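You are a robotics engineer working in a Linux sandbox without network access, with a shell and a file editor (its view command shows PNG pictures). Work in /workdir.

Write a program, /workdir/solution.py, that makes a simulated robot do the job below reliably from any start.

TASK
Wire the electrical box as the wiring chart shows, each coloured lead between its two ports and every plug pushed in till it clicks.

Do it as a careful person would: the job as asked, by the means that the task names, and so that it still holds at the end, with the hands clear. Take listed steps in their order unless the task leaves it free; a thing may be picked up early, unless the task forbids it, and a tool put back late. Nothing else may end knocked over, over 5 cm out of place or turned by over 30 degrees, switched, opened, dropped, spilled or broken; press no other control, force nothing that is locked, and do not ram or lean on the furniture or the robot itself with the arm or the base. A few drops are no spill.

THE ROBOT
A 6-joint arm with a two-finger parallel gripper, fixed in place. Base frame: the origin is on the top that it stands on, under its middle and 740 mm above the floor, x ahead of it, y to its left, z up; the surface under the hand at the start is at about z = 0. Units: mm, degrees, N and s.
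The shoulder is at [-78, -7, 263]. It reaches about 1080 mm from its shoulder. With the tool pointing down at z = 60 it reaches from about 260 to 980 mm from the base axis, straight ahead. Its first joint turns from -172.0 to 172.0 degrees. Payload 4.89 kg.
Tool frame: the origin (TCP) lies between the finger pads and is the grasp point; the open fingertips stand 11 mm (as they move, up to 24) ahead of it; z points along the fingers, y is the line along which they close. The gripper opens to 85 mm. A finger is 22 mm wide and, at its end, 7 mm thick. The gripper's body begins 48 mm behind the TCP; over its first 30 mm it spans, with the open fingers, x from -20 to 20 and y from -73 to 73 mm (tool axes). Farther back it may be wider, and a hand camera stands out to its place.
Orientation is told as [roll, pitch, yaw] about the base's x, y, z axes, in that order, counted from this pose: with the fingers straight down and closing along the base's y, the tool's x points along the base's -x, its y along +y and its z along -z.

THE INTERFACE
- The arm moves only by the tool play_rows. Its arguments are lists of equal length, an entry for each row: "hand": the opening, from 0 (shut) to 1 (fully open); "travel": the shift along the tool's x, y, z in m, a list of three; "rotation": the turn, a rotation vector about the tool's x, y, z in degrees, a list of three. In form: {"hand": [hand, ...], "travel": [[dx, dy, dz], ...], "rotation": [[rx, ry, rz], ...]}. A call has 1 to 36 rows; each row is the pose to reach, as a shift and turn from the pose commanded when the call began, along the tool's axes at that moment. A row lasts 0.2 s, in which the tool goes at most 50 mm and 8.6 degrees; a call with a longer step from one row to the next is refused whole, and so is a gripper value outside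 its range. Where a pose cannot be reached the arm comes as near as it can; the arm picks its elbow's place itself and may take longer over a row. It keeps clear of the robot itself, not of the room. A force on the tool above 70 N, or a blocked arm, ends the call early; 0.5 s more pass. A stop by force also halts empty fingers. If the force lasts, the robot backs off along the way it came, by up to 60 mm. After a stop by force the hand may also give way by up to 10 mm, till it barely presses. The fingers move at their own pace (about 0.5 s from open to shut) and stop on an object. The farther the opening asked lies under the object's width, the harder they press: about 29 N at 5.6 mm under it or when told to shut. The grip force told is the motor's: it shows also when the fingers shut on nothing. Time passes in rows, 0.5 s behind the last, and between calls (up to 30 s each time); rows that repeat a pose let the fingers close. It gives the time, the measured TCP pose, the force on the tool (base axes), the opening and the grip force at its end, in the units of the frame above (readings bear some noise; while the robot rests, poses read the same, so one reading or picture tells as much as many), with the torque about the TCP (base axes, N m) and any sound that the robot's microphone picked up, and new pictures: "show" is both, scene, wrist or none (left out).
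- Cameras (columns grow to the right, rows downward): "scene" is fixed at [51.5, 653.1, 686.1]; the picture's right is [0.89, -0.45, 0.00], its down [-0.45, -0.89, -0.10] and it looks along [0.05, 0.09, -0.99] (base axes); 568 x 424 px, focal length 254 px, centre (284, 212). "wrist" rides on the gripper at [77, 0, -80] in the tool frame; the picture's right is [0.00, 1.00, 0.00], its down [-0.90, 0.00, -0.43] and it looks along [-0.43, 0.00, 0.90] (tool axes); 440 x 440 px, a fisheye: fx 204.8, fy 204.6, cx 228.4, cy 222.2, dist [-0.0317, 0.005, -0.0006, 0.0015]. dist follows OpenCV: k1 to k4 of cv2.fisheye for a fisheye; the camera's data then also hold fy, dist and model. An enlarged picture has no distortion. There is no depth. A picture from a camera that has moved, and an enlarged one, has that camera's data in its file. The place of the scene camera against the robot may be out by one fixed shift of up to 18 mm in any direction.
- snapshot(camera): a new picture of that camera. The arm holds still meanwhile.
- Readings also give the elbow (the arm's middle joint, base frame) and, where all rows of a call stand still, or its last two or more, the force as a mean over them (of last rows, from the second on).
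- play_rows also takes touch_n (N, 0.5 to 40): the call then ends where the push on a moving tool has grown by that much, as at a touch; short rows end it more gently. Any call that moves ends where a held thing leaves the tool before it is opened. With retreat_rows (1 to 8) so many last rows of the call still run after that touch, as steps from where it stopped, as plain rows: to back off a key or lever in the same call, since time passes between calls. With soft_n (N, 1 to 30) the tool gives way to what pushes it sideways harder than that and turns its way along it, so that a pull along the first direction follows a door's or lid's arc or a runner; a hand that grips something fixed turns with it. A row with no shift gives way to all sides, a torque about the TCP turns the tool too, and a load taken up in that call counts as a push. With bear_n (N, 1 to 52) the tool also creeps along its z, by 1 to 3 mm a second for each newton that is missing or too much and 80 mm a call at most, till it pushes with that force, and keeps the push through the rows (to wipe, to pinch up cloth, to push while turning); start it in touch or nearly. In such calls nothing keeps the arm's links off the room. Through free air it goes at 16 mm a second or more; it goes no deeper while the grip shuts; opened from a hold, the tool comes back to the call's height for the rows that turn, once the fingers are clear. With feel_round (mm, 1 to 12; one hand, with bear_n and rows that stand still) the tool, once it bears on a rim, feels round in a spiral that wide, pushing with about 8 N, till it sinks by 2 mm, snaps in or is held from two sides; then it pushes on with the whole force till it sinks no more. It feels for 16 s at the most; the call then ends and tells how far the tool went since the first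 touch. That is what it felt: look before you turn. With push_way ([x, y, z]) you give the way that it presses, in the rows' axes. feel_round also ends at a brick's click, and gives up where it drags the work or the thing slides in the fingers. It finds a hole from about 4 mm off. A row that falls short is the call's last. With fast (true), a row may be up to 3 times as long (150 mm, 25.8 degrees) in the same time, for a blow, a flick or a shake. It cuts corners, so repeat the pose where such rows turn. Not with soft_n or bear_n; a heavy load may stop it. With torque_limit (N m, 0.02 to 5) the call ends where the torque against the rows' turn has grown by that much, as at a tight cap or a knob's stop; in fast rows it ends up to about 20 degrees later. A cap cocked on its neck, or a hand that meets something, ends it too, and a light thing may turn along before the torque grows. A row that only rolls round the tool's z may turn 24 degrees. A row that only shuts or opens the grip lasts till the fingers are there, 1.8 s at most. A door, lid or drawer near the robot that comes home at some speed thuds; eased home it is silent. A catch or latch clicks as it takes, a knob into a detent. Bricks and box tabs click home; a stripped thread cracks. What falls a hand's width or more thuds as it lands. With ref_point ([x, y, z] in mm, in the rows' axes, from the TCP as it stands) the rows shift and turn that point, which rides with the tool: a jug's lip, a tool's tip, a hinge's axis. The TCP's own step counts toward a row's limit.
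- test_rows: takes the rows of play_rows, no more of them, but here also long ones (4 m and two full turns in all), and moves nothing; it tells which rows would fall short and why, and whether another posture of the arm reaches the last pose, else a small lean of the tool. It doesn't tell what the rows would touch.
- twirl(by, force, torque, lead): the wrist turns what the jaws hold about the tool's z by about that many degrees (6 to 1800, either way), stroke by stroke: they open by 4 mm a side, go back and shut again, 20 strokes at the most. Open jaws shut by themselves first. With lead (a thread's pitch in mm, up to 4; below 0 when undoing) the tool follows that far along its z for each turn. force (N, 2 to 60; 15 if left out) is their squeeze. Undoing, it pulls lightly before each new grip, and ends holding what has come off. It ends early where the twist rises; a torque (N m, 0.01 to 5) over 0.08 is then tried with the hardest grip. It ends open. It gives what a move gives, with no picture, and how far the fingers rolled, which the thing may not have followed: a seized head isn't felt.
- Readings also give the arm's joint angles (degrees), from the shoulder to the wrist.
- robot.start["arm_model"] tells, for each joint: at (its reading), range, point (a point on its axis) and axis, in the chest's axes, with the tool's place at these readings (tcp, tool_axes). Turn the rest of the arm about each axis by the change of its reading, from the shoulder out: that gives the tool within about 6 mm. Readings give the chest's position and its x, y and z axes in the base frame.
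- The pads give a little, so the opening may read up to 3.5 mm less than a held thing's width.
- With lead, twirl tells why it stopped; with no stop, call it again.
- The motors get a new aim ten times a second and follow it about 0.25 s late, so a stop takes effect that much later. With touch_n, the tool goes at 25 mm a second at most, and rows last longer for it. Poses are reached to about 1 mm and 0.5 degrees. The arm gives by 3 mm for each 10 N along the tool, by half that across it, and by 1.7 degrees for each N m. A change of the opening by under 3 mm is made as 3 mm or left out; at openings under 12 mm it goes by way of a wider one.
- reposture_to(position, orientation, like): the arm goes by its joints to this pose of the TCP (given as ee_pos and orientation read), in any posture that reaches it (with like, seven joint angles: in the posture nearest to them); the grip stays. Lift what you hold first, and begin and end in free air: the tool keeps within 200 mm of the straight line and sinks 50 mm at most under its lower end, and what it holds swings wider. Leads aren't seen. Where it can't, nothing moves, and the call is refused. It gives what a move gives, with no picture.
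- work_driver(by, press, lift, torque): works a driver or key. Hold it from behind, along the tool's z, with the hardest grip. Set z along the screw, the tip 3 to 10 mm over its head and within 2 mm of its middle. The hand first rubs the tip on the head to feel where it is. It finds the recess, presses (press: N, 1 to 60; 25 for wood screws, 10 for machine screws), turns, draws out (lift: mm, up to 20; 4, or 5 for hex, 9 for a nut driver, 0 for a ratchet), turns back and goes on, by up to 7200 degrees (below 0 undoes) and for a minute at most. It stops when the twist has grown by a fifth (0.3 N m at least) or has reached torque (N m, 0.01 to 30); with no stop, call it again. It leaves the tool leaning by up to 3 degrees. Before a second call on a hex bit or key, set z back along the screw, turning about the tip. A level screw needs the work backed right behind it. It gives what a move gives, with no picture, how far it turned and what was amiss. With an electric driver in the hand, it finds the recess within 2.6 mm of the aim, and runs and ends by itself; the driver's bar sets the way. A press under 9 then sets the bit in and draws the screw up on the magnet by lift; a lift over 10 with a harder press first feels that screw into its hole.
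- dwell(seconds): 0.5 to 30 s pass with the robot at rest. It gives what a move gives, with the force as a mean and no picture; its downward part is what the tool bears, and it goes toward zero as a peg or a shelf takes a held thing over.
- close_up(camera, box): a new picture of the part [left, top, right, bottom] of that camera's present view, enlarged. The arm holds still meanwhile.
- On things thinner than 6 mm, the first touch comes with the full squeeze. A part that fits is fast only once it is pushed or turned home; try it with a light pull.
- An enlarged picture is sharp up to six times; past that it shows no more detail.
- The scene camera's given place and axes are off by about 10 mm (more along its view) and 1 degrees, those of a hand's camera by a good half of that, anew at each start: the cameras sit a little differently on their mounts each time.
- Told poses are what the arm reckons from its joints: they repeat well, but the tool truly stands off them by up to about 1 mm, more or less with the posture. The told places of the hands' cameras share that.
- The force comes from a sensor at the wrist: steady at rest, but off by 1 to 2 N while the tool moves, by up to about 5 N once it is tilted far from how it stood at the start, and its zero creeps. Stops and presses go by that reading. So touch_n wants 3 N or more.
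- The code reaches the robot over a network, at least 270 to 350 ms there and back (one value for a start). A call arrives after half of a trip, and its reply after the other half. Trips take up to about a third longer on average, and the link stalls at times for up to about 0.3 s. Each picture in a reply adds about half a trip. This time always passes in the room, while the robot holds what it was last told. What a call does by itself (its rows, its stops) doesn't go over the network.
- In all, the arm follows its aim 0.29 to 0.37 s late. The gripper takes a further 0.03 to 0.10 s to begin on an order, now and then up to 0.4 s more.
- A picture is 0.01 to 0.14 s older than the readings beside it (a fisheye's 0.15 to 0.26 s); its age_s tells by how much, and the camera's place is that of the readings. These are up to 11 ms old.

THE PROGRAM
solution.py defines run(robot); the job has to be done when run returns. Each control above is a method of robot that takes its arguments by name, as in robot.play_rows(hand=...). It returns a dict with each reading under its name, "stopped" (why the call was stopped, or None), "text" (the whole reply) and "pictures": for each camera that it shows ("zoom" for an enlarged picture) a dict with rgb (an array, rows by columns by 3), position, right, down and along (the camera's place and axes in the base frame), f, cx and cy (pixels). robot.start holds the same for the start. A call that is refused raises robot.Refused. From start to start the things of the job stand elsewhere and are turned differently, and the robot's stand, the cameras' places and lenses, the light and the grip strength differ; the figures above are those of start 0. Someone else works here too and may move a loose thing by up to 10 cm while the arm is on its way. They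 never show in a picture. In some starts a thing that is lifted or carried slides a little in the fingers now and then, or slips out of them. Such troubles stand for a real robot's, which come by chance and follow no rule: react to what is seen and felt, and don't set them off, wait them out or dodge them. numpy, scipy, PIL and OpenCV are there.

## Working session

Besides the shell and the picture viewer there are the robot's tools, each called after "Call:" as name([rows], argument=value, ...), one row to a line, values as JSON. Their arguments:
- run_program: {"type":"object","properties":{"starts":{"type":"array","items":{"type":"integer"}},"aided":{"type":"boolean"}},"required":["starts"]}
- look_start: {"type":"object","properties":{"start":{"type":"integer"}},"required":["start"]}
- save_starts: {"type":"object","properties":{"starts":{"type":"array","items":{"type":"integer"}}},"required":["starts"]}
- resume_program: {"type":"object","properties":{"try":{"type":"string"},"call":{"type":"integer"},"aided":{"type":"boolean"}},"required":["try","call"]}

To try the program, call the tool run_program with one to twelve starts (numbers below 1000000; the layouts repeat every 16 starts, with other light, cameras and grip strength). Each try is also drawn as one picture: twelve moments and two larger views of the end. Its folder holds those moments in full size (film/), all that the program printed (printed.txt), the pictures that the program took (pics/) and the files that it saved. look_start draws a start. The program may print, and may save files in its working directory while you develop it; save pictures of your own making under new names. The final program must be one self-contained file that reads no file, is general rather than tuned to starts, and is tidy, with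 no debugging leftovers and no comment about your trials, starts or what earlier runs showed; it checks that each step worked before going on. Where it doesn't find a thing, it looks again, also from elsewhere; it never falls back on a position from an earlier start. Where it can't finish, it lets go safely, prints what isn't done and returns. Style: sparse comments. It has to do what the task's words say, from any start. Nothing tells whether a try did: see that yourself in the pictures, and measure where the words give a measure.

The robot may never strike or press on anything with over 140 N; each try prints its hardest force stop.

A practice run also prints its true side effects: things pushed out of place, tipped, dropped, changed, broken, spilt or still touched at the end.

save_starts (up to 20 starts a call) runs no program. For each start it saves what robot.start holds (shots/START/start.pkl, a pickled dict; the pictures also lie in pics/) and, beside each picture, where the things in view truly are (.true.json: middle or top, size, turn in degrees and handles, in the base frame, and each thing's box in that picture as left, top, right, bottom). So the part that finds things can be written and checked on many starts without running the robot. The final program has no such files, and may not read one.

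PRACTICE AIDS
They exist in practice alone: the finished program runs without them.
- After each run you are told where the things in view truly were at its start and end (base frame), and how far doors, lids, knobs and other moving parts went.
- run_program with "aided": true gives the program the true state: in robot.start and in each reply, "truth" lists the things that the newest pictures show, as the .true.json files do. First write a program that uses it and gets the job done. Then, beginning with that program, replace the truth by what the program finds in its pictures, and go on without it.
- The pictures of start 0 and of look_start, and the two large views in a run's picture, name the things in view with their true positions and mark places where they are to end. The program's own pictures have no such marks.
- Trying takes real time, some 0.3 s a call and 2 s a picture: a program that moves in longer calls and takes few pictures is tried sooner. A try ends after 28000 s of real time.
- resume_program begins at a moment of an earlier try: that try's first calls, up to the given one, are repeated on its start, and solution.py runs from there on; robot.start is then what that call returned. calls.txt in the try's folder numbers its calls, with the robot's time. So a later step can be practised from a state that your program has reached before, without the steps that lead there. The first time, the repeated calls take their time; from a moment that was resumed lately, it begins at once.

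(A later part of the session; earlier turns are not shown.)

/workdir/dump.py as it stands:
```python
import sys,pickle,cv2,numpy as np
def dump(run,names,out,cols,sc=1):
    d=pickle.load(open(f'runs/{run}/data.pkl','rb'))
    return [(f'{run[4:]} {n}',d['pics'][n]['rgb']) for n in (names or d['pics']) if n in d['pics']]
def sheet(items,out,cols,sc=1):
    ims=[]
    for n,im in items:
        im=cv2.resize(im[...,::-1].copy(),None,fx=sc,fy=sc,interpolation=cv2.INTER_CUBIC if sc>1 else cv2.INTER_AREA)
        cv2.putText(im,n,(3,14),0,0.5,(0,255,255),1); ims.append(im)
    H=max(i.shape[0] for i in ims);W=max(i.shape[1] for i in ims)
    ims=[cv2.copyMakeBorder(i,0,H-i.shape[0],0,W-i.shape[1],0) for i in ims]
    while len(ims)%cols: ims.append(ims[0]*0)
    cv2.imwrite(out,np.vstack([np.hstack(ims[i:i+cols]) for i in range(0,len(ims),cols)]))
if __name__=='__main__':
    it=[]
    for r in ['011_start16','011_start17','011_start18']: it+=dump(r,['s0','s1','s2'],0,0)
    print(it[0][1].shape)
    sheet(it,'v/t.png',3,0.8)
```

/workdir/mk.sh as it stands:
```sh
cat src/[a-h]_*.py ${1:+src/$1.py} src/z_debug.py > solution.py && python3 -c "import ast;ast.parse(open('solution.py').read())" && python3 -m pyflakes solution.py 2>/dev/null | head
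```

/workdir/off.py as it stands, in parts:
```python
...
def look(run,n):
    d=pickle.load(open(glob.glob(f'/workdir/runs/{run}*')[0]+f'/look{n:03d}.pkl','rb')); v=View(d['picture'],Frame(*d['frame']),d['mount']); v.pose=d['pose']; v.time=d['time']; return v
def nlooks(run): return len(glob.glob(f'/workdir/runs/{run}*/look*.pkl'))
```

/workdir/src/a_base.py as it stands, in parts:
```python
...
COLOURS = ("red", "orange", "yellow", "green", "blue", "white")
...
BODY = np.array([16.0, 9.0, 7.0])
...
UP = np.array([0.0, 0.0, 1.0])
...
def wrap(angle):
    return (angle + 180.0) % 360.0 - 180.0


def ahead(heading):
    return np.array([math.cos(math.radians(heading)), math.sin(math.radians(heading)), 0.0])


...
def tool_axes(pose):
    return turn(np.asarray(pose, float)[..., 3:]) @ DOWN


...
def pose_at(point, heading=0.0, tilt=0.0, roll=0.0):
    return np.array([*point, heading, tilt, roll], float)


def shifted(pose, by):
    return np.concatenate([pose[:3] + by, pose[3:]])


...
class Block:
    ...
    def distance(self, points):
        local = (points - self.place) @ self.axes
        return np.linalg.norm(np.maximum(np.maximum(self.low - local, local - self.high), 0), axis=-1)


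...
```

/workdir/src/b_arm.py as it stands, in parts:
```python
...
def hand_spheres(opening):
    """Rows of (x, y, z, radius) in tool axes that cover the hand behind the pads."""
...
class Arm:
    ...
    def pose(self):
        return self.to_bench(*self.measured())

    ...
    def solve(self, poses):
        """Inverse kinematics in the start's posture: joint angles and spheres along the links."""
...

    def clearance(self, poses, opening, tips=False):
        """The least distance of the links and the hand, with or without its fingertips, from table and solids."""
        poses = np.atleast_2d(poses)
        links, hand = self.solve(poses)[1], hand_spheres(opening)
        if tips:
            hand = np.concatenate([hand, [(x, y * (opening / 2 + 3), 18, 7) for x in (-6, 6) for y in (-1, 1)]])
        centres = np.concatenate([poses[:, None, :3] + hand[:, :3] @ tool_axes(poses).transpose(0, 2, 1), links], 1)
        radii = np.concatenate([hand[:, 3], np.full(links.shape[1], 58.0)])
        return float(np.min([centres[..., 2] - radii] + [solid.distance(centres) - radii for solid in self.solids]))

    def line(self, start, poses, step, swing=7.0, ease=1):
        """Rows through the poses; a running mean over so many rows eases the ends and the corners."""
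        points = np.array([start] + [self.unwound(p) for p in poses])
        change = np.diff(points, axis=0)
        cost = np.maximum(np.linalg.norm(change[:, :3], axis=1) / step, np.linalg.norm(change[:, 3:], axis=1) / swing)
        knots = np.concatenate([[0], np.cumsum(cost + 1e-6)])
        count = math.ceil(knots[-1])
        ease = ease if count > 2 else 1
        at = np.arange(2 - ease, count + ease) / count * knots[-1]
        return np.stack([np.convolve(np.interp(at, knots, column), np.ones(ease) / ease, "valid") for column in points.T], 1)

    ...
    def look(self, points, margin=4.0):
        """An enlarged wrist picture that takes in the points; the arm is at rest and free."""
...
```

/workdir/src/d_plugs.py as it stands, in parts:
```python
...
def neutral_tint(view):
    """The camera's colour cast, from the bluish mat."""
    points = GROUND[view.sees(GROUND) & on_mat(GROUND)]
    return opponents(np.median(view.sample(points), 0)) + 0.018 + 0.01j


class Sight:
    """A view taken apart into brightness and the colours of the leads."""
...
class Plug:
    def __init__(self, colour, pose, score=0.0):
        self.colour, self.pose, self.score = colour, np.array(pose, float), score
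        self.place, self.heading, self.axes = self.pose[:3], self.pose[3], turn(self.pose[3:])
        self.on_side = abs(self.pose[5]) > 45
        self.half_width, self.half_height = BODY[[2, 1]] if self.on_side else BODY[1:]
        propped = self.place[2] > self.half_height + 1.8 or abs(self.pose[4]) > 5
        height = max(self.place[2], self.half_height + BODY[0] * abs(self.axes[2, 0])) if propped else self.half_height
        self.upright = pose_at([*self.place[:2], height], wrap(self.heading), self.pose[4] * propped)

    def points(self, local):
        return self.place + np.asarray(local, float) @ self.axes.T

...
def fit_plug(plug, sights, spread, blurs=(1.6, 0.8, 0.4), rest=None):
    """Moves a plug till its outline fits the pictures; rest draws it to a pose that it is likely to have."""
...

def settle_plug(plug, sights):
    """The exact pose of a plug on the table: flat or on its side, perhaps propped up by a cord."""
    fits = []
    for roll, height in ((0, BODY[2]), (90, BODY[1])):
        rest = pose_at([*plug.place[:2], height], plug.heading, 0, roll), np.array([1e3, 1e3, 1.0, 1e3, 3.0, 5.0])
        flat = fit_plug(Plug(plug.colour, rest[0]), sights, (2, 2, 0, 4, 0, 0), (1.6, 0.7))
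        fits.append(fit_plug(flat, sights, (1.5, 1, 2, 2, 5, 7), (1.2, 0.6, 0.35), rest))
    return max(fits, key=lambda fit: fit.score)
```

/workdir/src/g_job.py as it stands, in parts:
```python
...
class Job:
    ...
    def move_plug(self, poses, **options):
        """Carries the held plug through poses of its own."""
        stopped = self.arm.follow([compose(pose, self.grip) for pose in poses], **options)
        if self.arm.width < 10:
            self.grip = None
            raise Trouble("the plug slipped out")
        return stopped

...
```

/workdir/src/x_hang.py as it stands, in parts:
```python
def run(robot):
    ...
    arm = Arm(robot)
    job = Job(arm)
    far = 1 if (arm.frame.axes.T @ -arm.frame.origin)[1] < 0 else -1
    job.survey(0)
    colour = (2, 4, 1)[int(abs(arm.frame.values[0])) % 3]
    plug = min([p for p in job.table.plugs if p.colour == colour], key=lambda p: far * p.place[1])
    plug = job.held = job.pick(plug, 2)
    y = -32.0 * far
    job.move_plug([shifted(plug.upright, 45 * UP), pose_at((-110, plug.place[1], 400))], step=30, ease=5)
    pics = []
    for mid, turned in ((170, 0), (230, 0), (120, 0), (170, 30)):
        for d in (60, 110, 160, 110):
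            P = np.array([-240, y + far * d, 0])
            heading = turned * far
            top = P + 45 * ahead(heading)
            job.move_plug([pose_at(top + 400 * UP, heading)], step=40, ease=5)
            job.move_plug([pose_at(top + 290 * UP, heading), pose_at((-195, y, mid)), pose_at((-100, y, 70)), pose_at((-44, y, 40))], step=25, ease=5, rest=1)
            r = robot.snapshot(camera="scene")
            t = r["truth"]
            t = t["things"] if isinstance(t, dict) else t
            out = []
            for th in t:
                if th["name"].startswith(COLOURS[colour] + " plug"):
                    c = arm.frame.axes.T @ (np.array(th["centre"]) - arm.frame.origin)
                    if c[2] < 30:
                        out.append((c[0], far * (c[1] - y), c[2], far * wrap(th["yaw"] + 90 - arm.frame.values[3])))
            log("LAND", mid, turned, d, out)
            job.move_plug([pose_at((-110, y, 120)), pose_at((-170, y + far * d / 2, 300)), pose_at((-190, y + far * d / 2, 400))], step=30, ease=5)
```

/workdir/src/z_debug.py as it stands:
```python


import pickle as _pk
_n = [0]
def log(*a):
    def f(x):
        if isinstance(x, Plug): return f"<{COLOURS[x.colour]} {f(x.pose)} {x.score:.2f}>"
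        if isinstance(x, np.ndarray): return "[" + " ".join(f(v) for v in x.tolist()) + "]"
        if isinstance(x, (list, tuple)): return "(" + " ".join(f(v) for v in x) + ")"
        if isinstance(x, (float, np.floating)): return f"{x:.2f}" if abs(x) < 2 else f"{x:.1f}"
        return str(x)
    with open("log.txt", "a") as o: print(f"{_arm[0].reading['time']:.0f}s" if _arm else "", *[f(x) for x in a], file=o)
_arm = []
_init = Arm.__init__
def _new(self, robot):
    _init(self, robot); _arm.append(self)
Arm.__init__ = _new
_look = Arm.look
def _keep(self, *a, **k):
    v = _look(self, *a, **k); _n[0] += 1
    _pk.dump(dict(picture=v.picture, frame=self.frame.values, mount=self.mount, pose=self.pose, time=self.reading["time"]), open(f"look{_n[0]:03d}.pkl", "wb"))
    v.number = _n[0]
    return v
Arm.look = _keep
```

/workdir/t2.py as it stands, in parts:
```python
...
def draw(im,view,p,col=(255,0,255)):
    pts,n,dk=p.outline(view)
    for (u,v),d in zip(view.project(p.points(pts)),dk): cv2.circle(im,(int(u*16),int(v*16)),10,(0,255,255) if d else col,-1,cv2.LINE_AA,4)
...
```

View /workdir/v/t.png

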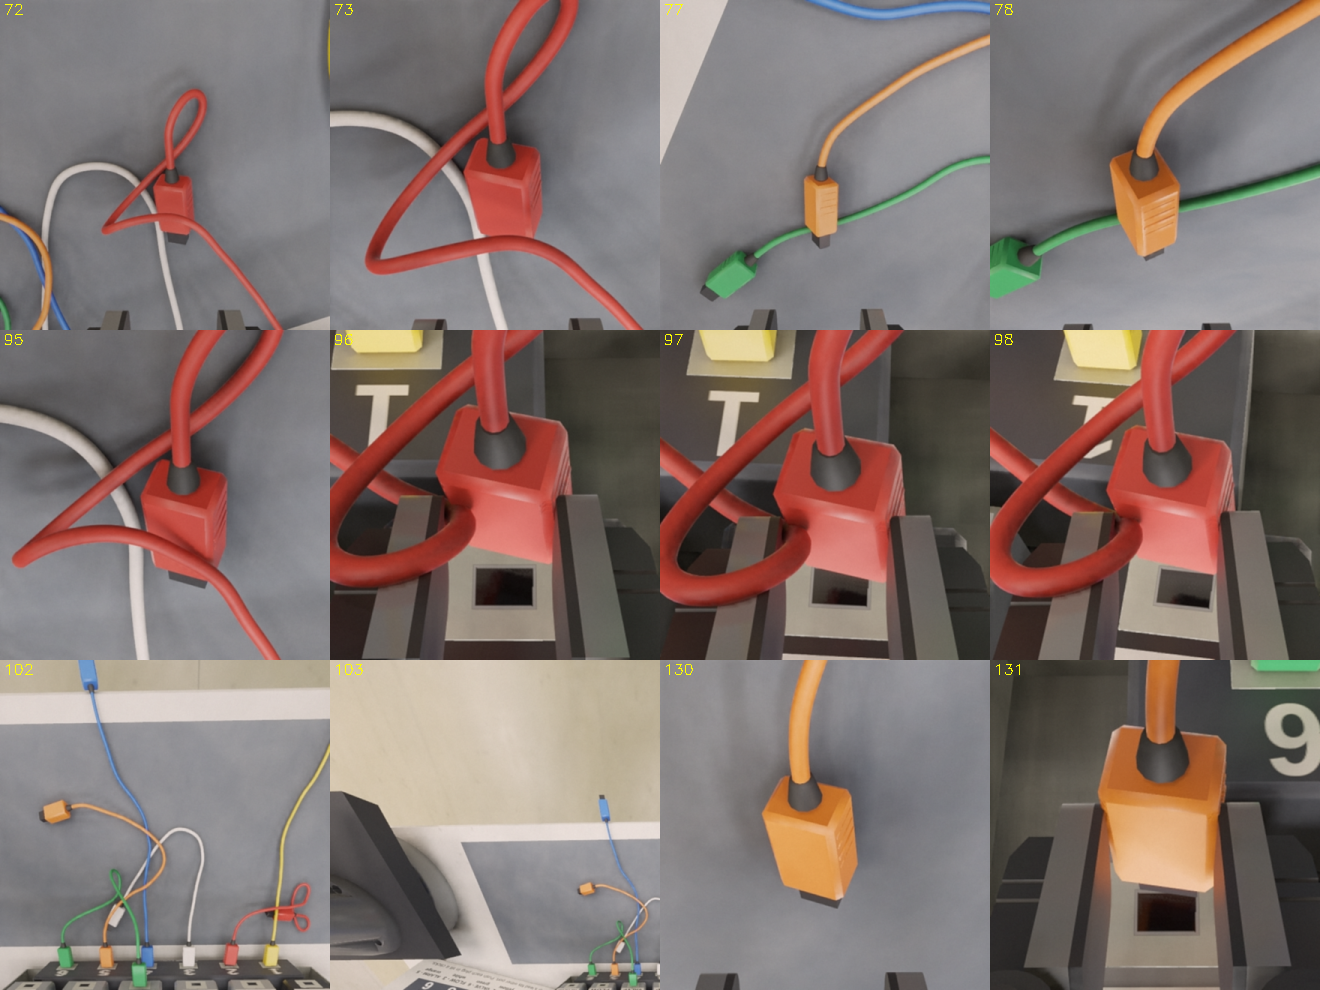

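```bash
cd /workdir && python3 - <<'E'
s=open('src/x_hang.py').read()
a=s.index("    job.move_plug([shifted(plug.upright"); b=s.index("            r = robot.snapshot")
s=s[:a]+'''    job.move_plug([shifted(plug.upright, 45 * UP), pose_at((-110, plug.place[1], 280))], step=30)
    job.move_plug([pose_at((-110, plug.place[1], 390))], step=8)
    for mid, turned in ((170, 90), (170, 60), (130, 90), (220, 90)):
        for d in (60, 110, 160, 110):
            P = np.array([-240, y + far * d, 0])
            heading = turned * far
            top = P + 45 * ahead(heading)
            job.move_plug([pose_at(top + 390 * UP, heading)], step=40, ease=5)
            job.move_plug([pose_at(top + 340 * UP, heading), pose_at((-215, y, mid), 0.8 * heading), pose_at((-100, y, 70)), pose_at((-44, y, 40))], step=25, ease=5, rest=1)
'''+s[b:]
a=s.index("            job.move_plug([pose_at((-110, y, 120))")
s=s[:a]+'''            job.move_plug([pose_at((-110, y, 120)), pose_at((-170, y + far * d / 2, 280))], step=30)
            job.move_plug([pose_at((-170, y + far * d / 2, 390))], step=8)
'''
open('src/x_hang.py','w').write(s)
E
sh mk.sh x_hang
```

```text
(no output)
```

Call:
run_program(starts=[18,22,21,16], aided=true)

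```text
start 18: the program ran to its end; ended at 367 s after 118 calls; force stops 0; side effects: eb orange lead b is still touched; picture: runs/020_start18/film.png
truly, at the start (base frame, mm): green lead middle [941.0, -114.0, 3.0]; green plug middle [997.0, -206.0, 7.0], turned -163.0 degrees; green plug middle [947.0, -221.0, 7.0], turned -163.0 degrees; red lead middle [839.0, -72.0, 3.0]; red plug middle [896.0, -162.0, 7.0], turned -162.0 degrees; red plug middle [847.0, -178.0, 7.0], turned -162.0 degrees; orange lead middle [745.0, -70.0, 3.0]; orange plug middle [791.0, -167.0, 7.0], turned -168.0 degrees; orange plug middle [740.0, -177.0, 7.0], turned -168.0 degrees; yellow lead middle [567.0, -74.0, 3.0]; yellow plug middle [593.0, -178.0, 7.0], turned 180.0 degrees; yellow plug middle [541.0, -178.0, 7.0], turned 180.0 degrees; blue lead middle [321.0, -71.0, 3.0]; blue plug middle [354.0, -173.0, 7.0], turned -176.0 degrees; blue plug middle [302.0, -177.0, 7.0], turned -176.0 degrees; white lead middle [233.0, -126.0, 3.0]
truly, at the end (base frame, mm): green lead middle [941.0, -114.0, 3.0]; green plug middle [997.0, -206.0, 7.0], turned -163.0 degrees; green plug middle [947.0, -221.0, 7.0], turned -163.0 degrees; red lead middle [839.0, -72.0, 3.0]; red plug middle [896.0, -162.0, 7.0], turned -162.0 degrees; red plug middle [847.0, -178.0, 7.0], turned -162.0 degrees; orange lead middle [621.0, 19.0, 258.0]; orange plug middle [654.0, 31.0, 83.0], turned -7.0 degrees; orange plug middle [623.0, -53.0, 390.0], turned -180.0 degrees; yellow lead middle [570.0, -74.0, 3.0]; yellow plug middle [593.0, -178.0, 7.0], turned 179.0 degrees; yellow plug middle [541.0, -178.0, 7.0], turned 180.0 degrees; blue lead middle [321.0, -71.0,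 3.0]; blue plug middle [354.0, -173.0, 7.0], turned -176.0 degrees; blue plug middle [302.0, -177.0, 7.0], turned -176.0 degrees; white lead middle [233.0, -126.0, 3.0]

start 22: the program ran to its end; ended at 367 s after 118 calls; force stops 0; side effects: eb blue lead a is still touched; picture: runs/020_start22/film.png
truly, at the start (base frame, mm): green lead middle [309.0, 60.0, 3.0]; green plug middle [318.0, 167.0, 7.0], turned -19.0 degrees; green plug middle [367.0, 150.0, 7.0], turned -19.0 degrees; red lead middle [494.0, -37.0, 3.0]; red plug middle [425.0, 46.0, 7.0], turned 26.0 degrees; red plug middle [472.0, 68.0, 7.0], turned 26.0 degrees; orange lead middle [582.0, 17.0, 3.0]; orange plug middle [592.0, 123.0, 7.0], turned -19.0 degrees; orange plug middle [641.0, 106.0, 7.0], turned -19.0 degrees; yellow lead middle [741.0, -22.0, 3.0]; yellow plug middle [704.0, 78.0, 7.0], turned 6.0 degrees; yellow plug middle [755.0, 84.0, 7.0], turned 6.0 degrees; blue lead middle [889.0, -39.0, 3.0]; blue plug middle [825.0, 47.0, 7.0], turned 23.0 degrees; blue plug middle [873.0, 67.0, 7.0], turned 23.0 degrees; white lead middle [888.0, 58.0, 4.0]
truly, at the end (base frame, mm): green lead middle [309.0, 60.0, 3.0]; green plug middle [318.0, 167.0, 7.0], turned -19.0 degrees; green plug middle [367.0, 150.0, 7.0], turned -19.0 degrees; red lead middle [494.0, -37.0, 3.0]; red plug middle [425.0, 46.0, 7.0], turned 26.0 degrees; red plug middle [472.0, 68.0, 7.0], turned 26.0 degrees; orange lead middle [582.0, 17.0, 3.0]; orange plug middle [592.0, 123.0, 7.0], turned -19.0 degrees; orange plug middle [641.0, 106.0, 7.0], turned -19.0 degrees; yellow lead middle [740.0, -22.0, 3.0]; yellow plug middle [704.0, 79.0, 7.0], turned 8.0 degrees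; yellow plug middle [755.0, 84.0, 7.0], turned 7.0 degrees; blue lead middle [661.0, -65.0, 252.0]; blue plug middle [672.0, 2.0, 390.0], turned 0.0 degrees; blue plug middle [670.0, -70.0, 69.0], turned -169.0 degrees; white lead middle [856.0, 67.0, 3.0]

start 21: the program ran to its end; ended at 367 s after 118 calls; force stops 0; side effects: eb orange lead b is still touched; picture: runs/020_start21/film.png
truly, at the start (base frame, mm): green lead middle [978.0, -83.0, 3.0]; green plug middle [1014.0, -184.0, 7.0], turned -175.0 degrees; green plug middle [962.0, -189.0, 7.0], turned -175.0 degrees; red lead middle [776.0, -67.0, 3.0]; red plug middle [810.0, -143.0, 7.0], turned -145.0 degrees; red plug middle [767.0, -173.0, 7.0], turned -145.0 degrees; orange lead middle [723.0, 7.0, 3.0]; orange plug middle [760.0, -93.0, 7.0], turned -173.0 degrees; orange plug middle [709.0, -99.0, 7.0], turned -173.0 degrees; yellow lead middle [571.0, 2.0, 3.0]; yellow plug middle [649.0, -71.0, 7.0], turned -147.0 degrees; yellow plug middle [605.0, -99.0, 7.0], turned -147.0 degrees; blue lead middle [427.0, 21.0, 3.0]; blue plug middle [477.0, -65.0, 7.0], turned -170.0 degrees; blue plug middle [428.0, -94.0, 7.0], turned -170.0 degrees; white lead middle [408.0, 20.0, 6.0]
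truly, at the end (base frame, mm): green lead middle [978.0, -83.0, 3.0]; green plug middle [1014.0, -184.0, 7.0], turned -175.0 degrees; green plug middle [962.0, -189.0, 7.0], turned -175.0 degrees; red lead middle [776.0, -67.0, 3.0]; red plug middle [810.0, -143.0, 7.0], turned -145.0 degrees; red plug middle [767.0, -173.0, 7.0], turned -145.0 degrees; orange lead middle [660.0, 17.0, 256.0]; orange plug middle [672.0, 22.0, 77.0], turned -14.0 degrees; orange plug middle [673.0, -52.0, 390.0], turned 180.0 degrees; yellow lead middle [571.0, 3.0, 3.0]; yellow plug middle [649.0, -71.0, 7.0], turned -147.0 degrees; yellow plug middle [605.0, -99.0, 7.0], turned -147.0 degrees; blue lead middle [427.0, 21.0, 3.0]; blue plug middle [477.0, -65.0, 7.0], turned -170.0 degrees; blue plug middle [428.0, -94.0, 7.0], turned -170.0 degrees; white lead middle [408.0, 20.0, 6.0]

start 16: the program ran to its end; ended at 359 s after 118 calls; force stops 0; side effects: eb blue lead b is still touched; picture: runs/020_start16/film.png
truly, at the start (base frame, mm): green lead middle [96.0, 807.0, 3.0]; green plug middle [192.0, 818.0, 7.0], turned -82.0 degrees; green plug middle [199.0, 766.0, 7.0], turned -82.0 degrees; red lead middle [-41.0, 712.0, 3.0]; red plug middle [39.0, 783.0, 7.0], turned -62.0 degrees; red plug middle [63.0, 737.0, 7.0], turned -62.0 degrees; orange lead middle [72.0, 682.0, 3.0]; orange plug middle [174.0, 715.0, 7.0], turned -86.0 degrees; orange plug middle [178.0, 663.0, 7.0], turned -86.0 degrees; yellow lead middle [83.0, 548.0, 3.0]; yellow plug middle [189.0, 553.0, 7.0], turned -102.0 degrees; yellow plug middle [179.0, 502.0, 7.0], turned -102.0 degrees; blue lead middle [32.0, 446.0, 3.0]; blue plug middle [139.0, 457.0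, 7.0], turned -98.0 degrees; blue plug middle [131.0, 406.0, 7.0], turned -98.0 degrees; white lead middle [-32.0, 356.0, 3.0]
truly, at the end (base frame, mm): green lead middle [96.0, 807.0, 3.0]; green plug middle [192.0, 818.0, 7.0], turned -82.0 degrees; green plug middle [199.0, 766.0, 7.0], turned -82.0 degrees; red lead middle [-42.0, 713.0, 3.0]; red plug middle [39.0, 783.0, 7.0], turned -62.0 degrees; red plug middle [63.0, 737.0, 7.0], turned -62.0 degrees; orange lead middle [72.0, 684.0, 3.0]; orange plug middle [174.0, 715.0, 7.0], turned -86.0 degrees; orange plug middle [178.0, 663.0, 7.0], turned -86.0 degrees; yellow lead middle [83.0, 548.0, 3.0]; yellow plug middle [189.0, 553.0, 7.0], turned -102.0 degrees; yellow plug middle [179.0, 502.0, 7.0], turned -102.0 degrees; blue lead middle [-12.0, 622.0, 253.0]; blue plug middle [-9.0, 649.0, 73.0], turned 77.0 degrees; blue plug middle [53.0, 623.0, 389.0], turned -90.0 degrees; white lead middle [-32.0, 356.0, 3.0]
```

```bash
cd /workdir; for r in runs/020*; do grep LAND $r/log.txt | cut -d' ' -f3- > /tmp/$(basename $r).txt; done; paste /tmp/020*.txt | expand -t 44
```

```text
170 90 60 ((-223.1 84.9 6.3 74.1))          170 90 60 ((-190.8 9.1 8.8 -18.0))          170 90 60 ((-240.7 112.8 6.6 91.0))         170 90 60 ((-310.0 13.0 6.3 130.0))
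170 90 110 ((-242.1 105.9 6.3 90.1))        170 90 110 ((-231.8 77.1 6.8 91.0))         170 90 110 ((-231.7 117.8 6.6 87.0))        170 90 110 ((-222.0 85.0 8.3 -2.0))
170 90 160 ((-247.1 103.8 8.3 -1.95))       170 90 160 ((-207.8 99.1 6.8 79.0))         170 90 160 ((-259.7 99.8 6.6 98.0))         170 90 160 ((-245.0 91.0 8.3 -7.0))
170 90 110 ((-235.1 94.9 6.3 89.1))         170 90 110 ((-240.8 84.1 6.8 94.0))         170 90 110 ((-232.7 107.8 6.6 87.0))        170 90 110 ((-239.0 80.0 6.3 80.0))
170 60 60 ((-242.1 97.9 6.3 91.1))          170 60 60 ((-261.8 63.1 6.8 105.0))         170 60 60 ((-284.7 55.8 6.6 111.0))         170 60 60 ((-272.0 98.0 6.3 101.0))
170 60 110 ((-243.1 94.9 6.3 93.1))         170 60 110 ((-249.8 81.1 6.8 98.0))         170 60 110 ((-248.7 88.8 6.6 92.0))         170 60 110 ((-251.0 88.0 6.3 80.0))
170 60 160 ((-253.1 97.8 8.3 78.1))         170 60 160 ((-236.8 102.1 6.8 91.0))        170 60 160 ((-242.7 110.8 6.6 89.0))        170 60 160 ((-259.0 124.0 9.3 96.0))
170 60 110 ((-252.1 90.8 6.3 95.1))         170 60 110 ((-241.8 88.1 6.8 94.0))         170 60 110 ((-257.7 97.8 6.6 96.0))         170 60 110 ((-248.0 85.0 6.3 78.0))
130 90 60 ((-246.1 95.8 6.3 92.1))          130 90 60 ((-243.8 86.1 6.8 94.0))          130 90 60 ((-254.7 88.8 6.6 95.0))          130 90 60 ((-257.0 95.0 6.3 94.0))
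130 90 110 ((-242.1 96.9 6.3 91.1))         130 90 110 ((-212.8 92.1 6.8 81.0))         130 90 110 ((-232.7 93.8 6.6 85.0))         130 90 110 ((-234.0 80.0 6.3 68.0))
130 90 160 ((-232.2 116.9 9.3 71.1))        130 90 160 ((-218.8 98.1 6.8 83.0))         130 90 160 ((-226.7 103.8 6.6 82.0))        130 90 160 ((-220.0 103.0 10.3 81.0))
130 90 110 ((-235.1 97.9 6.3 88.1))         130 90 110 ((-232.8 89.1 6.8 90.0))         130 90 110 ((-242.7 89.8 6.6 89.0))         130 90 110 ((-232.0 76.0 6.3 65.0))
220 90 60 ((-247.1 78.8 6.3 94.1))          220 90 60 ((-242.8 69.1 6.8 96.0))          220 90 60 ((-244.7 80.8 6.6 89.0))          220 90 60 ((-255.0 80.0 6.3 95.0))
220 90 110 ((-244.1 80.9 6.3 93.1))         220 90 110 ((-229.8 71.1 6.8 90.0))         220 90 110 ((-247.7 84.8 6.6 90.0))         220 90 110 ((-239.0 81.0 6.3 80.0))
220 90 160 ((-250.1 101.8 8.3 22.1))        220 90 160 ((-218.8 79.1 6.8 85.0))         220 90 160 ((-229.7 93.8 6.6 83.0))         220 90 160 ((-217.0 96.0 10.3 76.0))
220 90 110 ((-238.1 86.9 6.3 89.1))         220 90 110 ((-231.8 67.1 6.8 92.0))         220 90 110 ((-246.7 61.8 6.6 93.0))         220 90 110 ((-238.0 77.0 6.3 83.0))
```

```bash
cd /workdir && python3 - <<'E'
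import re
s=open('src/b_arm.py').read()
a=s.index("    def clearance(self"); b=s.index("    def line(self")
s=s[:a]+'''    def clearance(self, poses, opening, tips=False, table=True):
        """The least distance of the links and the hand, with or without its fingertips, from solids and table."""
        poses = np.atleast_2d(poses)
        links, hand = self.solve(poses)[1], hand_spheres(opening)
        if tips:
            hand = np.concatenate([hand, [(x, y * (opening / 2 + 3), z, 6) for x in (-6, 6) for y in (-1, 1) for z in (8, 18)]])
        centres = np.concatenate([poses[:, None, :3] + hand[:, :3] @ tool_axes(poses).transpose(0, 2, 1), links], 1)
        radii = np.concatenate([hand[:, 3], np.full(links.shape[1], 58.0)])
        gaps = [solid.distance(centres) for solid in self.solids] + [centres[..., 2] + 1e3 * (not table)]
        return float(np.min(np.array(gaps) - radii))

'''+s[b:]
open('src/b_arm.py','w').write(s)

s=open('src/d_plugs.py').read()
a=s.index("        self.on_side = abs"); b=s.index("    def points(self, local)")
s=s[:a]+'''        roll = wrap(2 * self.pose[5]) / 2
        self.on_side = abs(roll) > 42
        self.half_width, self.half_height = BODY[[2, 1]] if self.on_side else BODY[1:]
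        askew = roll - math.copysign(90, roll) * self.on_side
        propped = self.place[2] > self.half_height + 1.8 or abs(self.pose[4]) > 5
        height = max(self.place[2], self.half_height + BODY[0] * abs(self.axes[2, 0])) if propped else self.half_height
        self.upright = pose_at([*self.place[:2], height], wrap(self.heading), self.pose[4] * propped,
                               np.clip(askew, -20, 20) * (abs(askew) > 12))

'''+s[b:]
a=s.index("def settle_plug")
s=s[:a]+'''def settle_plug(plug, sights):
    """The exact pose of a plug on the table: flat, on its side, or propped up and twisted by a cord."""
    fits = []
    for roll, height, freedom in ((0, BODY[2], 1), (90, BODY[1], 1), (30, 13, 2.5), (-30, 13, 2.5), (65, 13, 2.5), (-65, 13, 2.5)):
        start = pose_at([*plug.place[:2], height], plug.heading, 8 * (1 - freedom), roll)
        rest = start, np.array([1e3, 1e3, 1.0, 1e3, 3.0, 5.0]) * freedom ** 2
        fit = fit_plug(Plug(plug.colour, start), sights, (2, 2, 0, 4, 0, 0), (1.6, 0.7))
        fit = fit_plug(fit, sights, (1.5, 1, 1.5 * freedom, 2, 4 * freedom, 6 * freedom), (1.2, 0.6, 0.35), rest)
        fits.append((fit.score - 0.015 * (freedom - 1), fit))
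    return max(fits, key=lambda pair: pair[0])[1]
'''
open('src/d_plugs.py','w').write(s)
E
cat > t7.py <<'E'
from off import *
from dump import sheet
from t2 import draw
import re,time
items=[]
for run in sys.argv[1:]:
    L=open(glob.glob(f'runs/{run}*')[0]+'/log.txt').read().split('\n')
    tint=None; ex=None
    for l in L:
        m=re.match(r'\d+s survey (\d+)',l)
        if m and tint is None: tint=neutral_tint(look(run,int(m[1])+1))
        m=re.match(r'(\d+)s grasp (\d+) <(\w+) \[(.*?)\] (.*?)>',l)
        if m and int(m[1])<900:
            n=int(m[2]); old=np.array(m[4].split(),float); p=Plug(COLOURS.index(m[3]),old)
            S=[Sight(look(run,k),tint) for k in (n-1,n)]
            t=time.time(); f=settle_plug(p,S); t=time.time()-t
            d=f.pose-old; d[5]=wrap(2*d[5])/2
            big=np.abs(d[:3]).max()>0.8 or np.abs(d[3:]).max()>4
            if big:
                print(n,m[3],old,m[5],'->',f.pose,round(f.score,2),round(t,1))
                im=S[1].view.rgb.copy(); draw(im,S[1].view,f); items.append((str(n),im[80:380,70:370]))
sheet(items,'v/t.png',6,0.75)
E
python3 t7.py 015_start16 015_start18
```

```text
78 orange [-219.5 -154.2    7.7  -55.4   -3.    -4.9] 0.31 -> [-221.16 -152.08   10.88  -57.11   -0.17   61.83] 0.51 0.4
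130 orange [-214.4 -147.3   15.6  -75.9  -16.1  -12.5] 0.27 -> [-213.52 -147.92   12.35  -83.11  -12.61   24.72] 0.55 0.4
147 red [-88.4 205.5  13.7 -31.   -4.6  -2.9] 0.28 -> [-87.53 204.94  11.24 -32.93   0.5   39.13] 0.51 0.4
```

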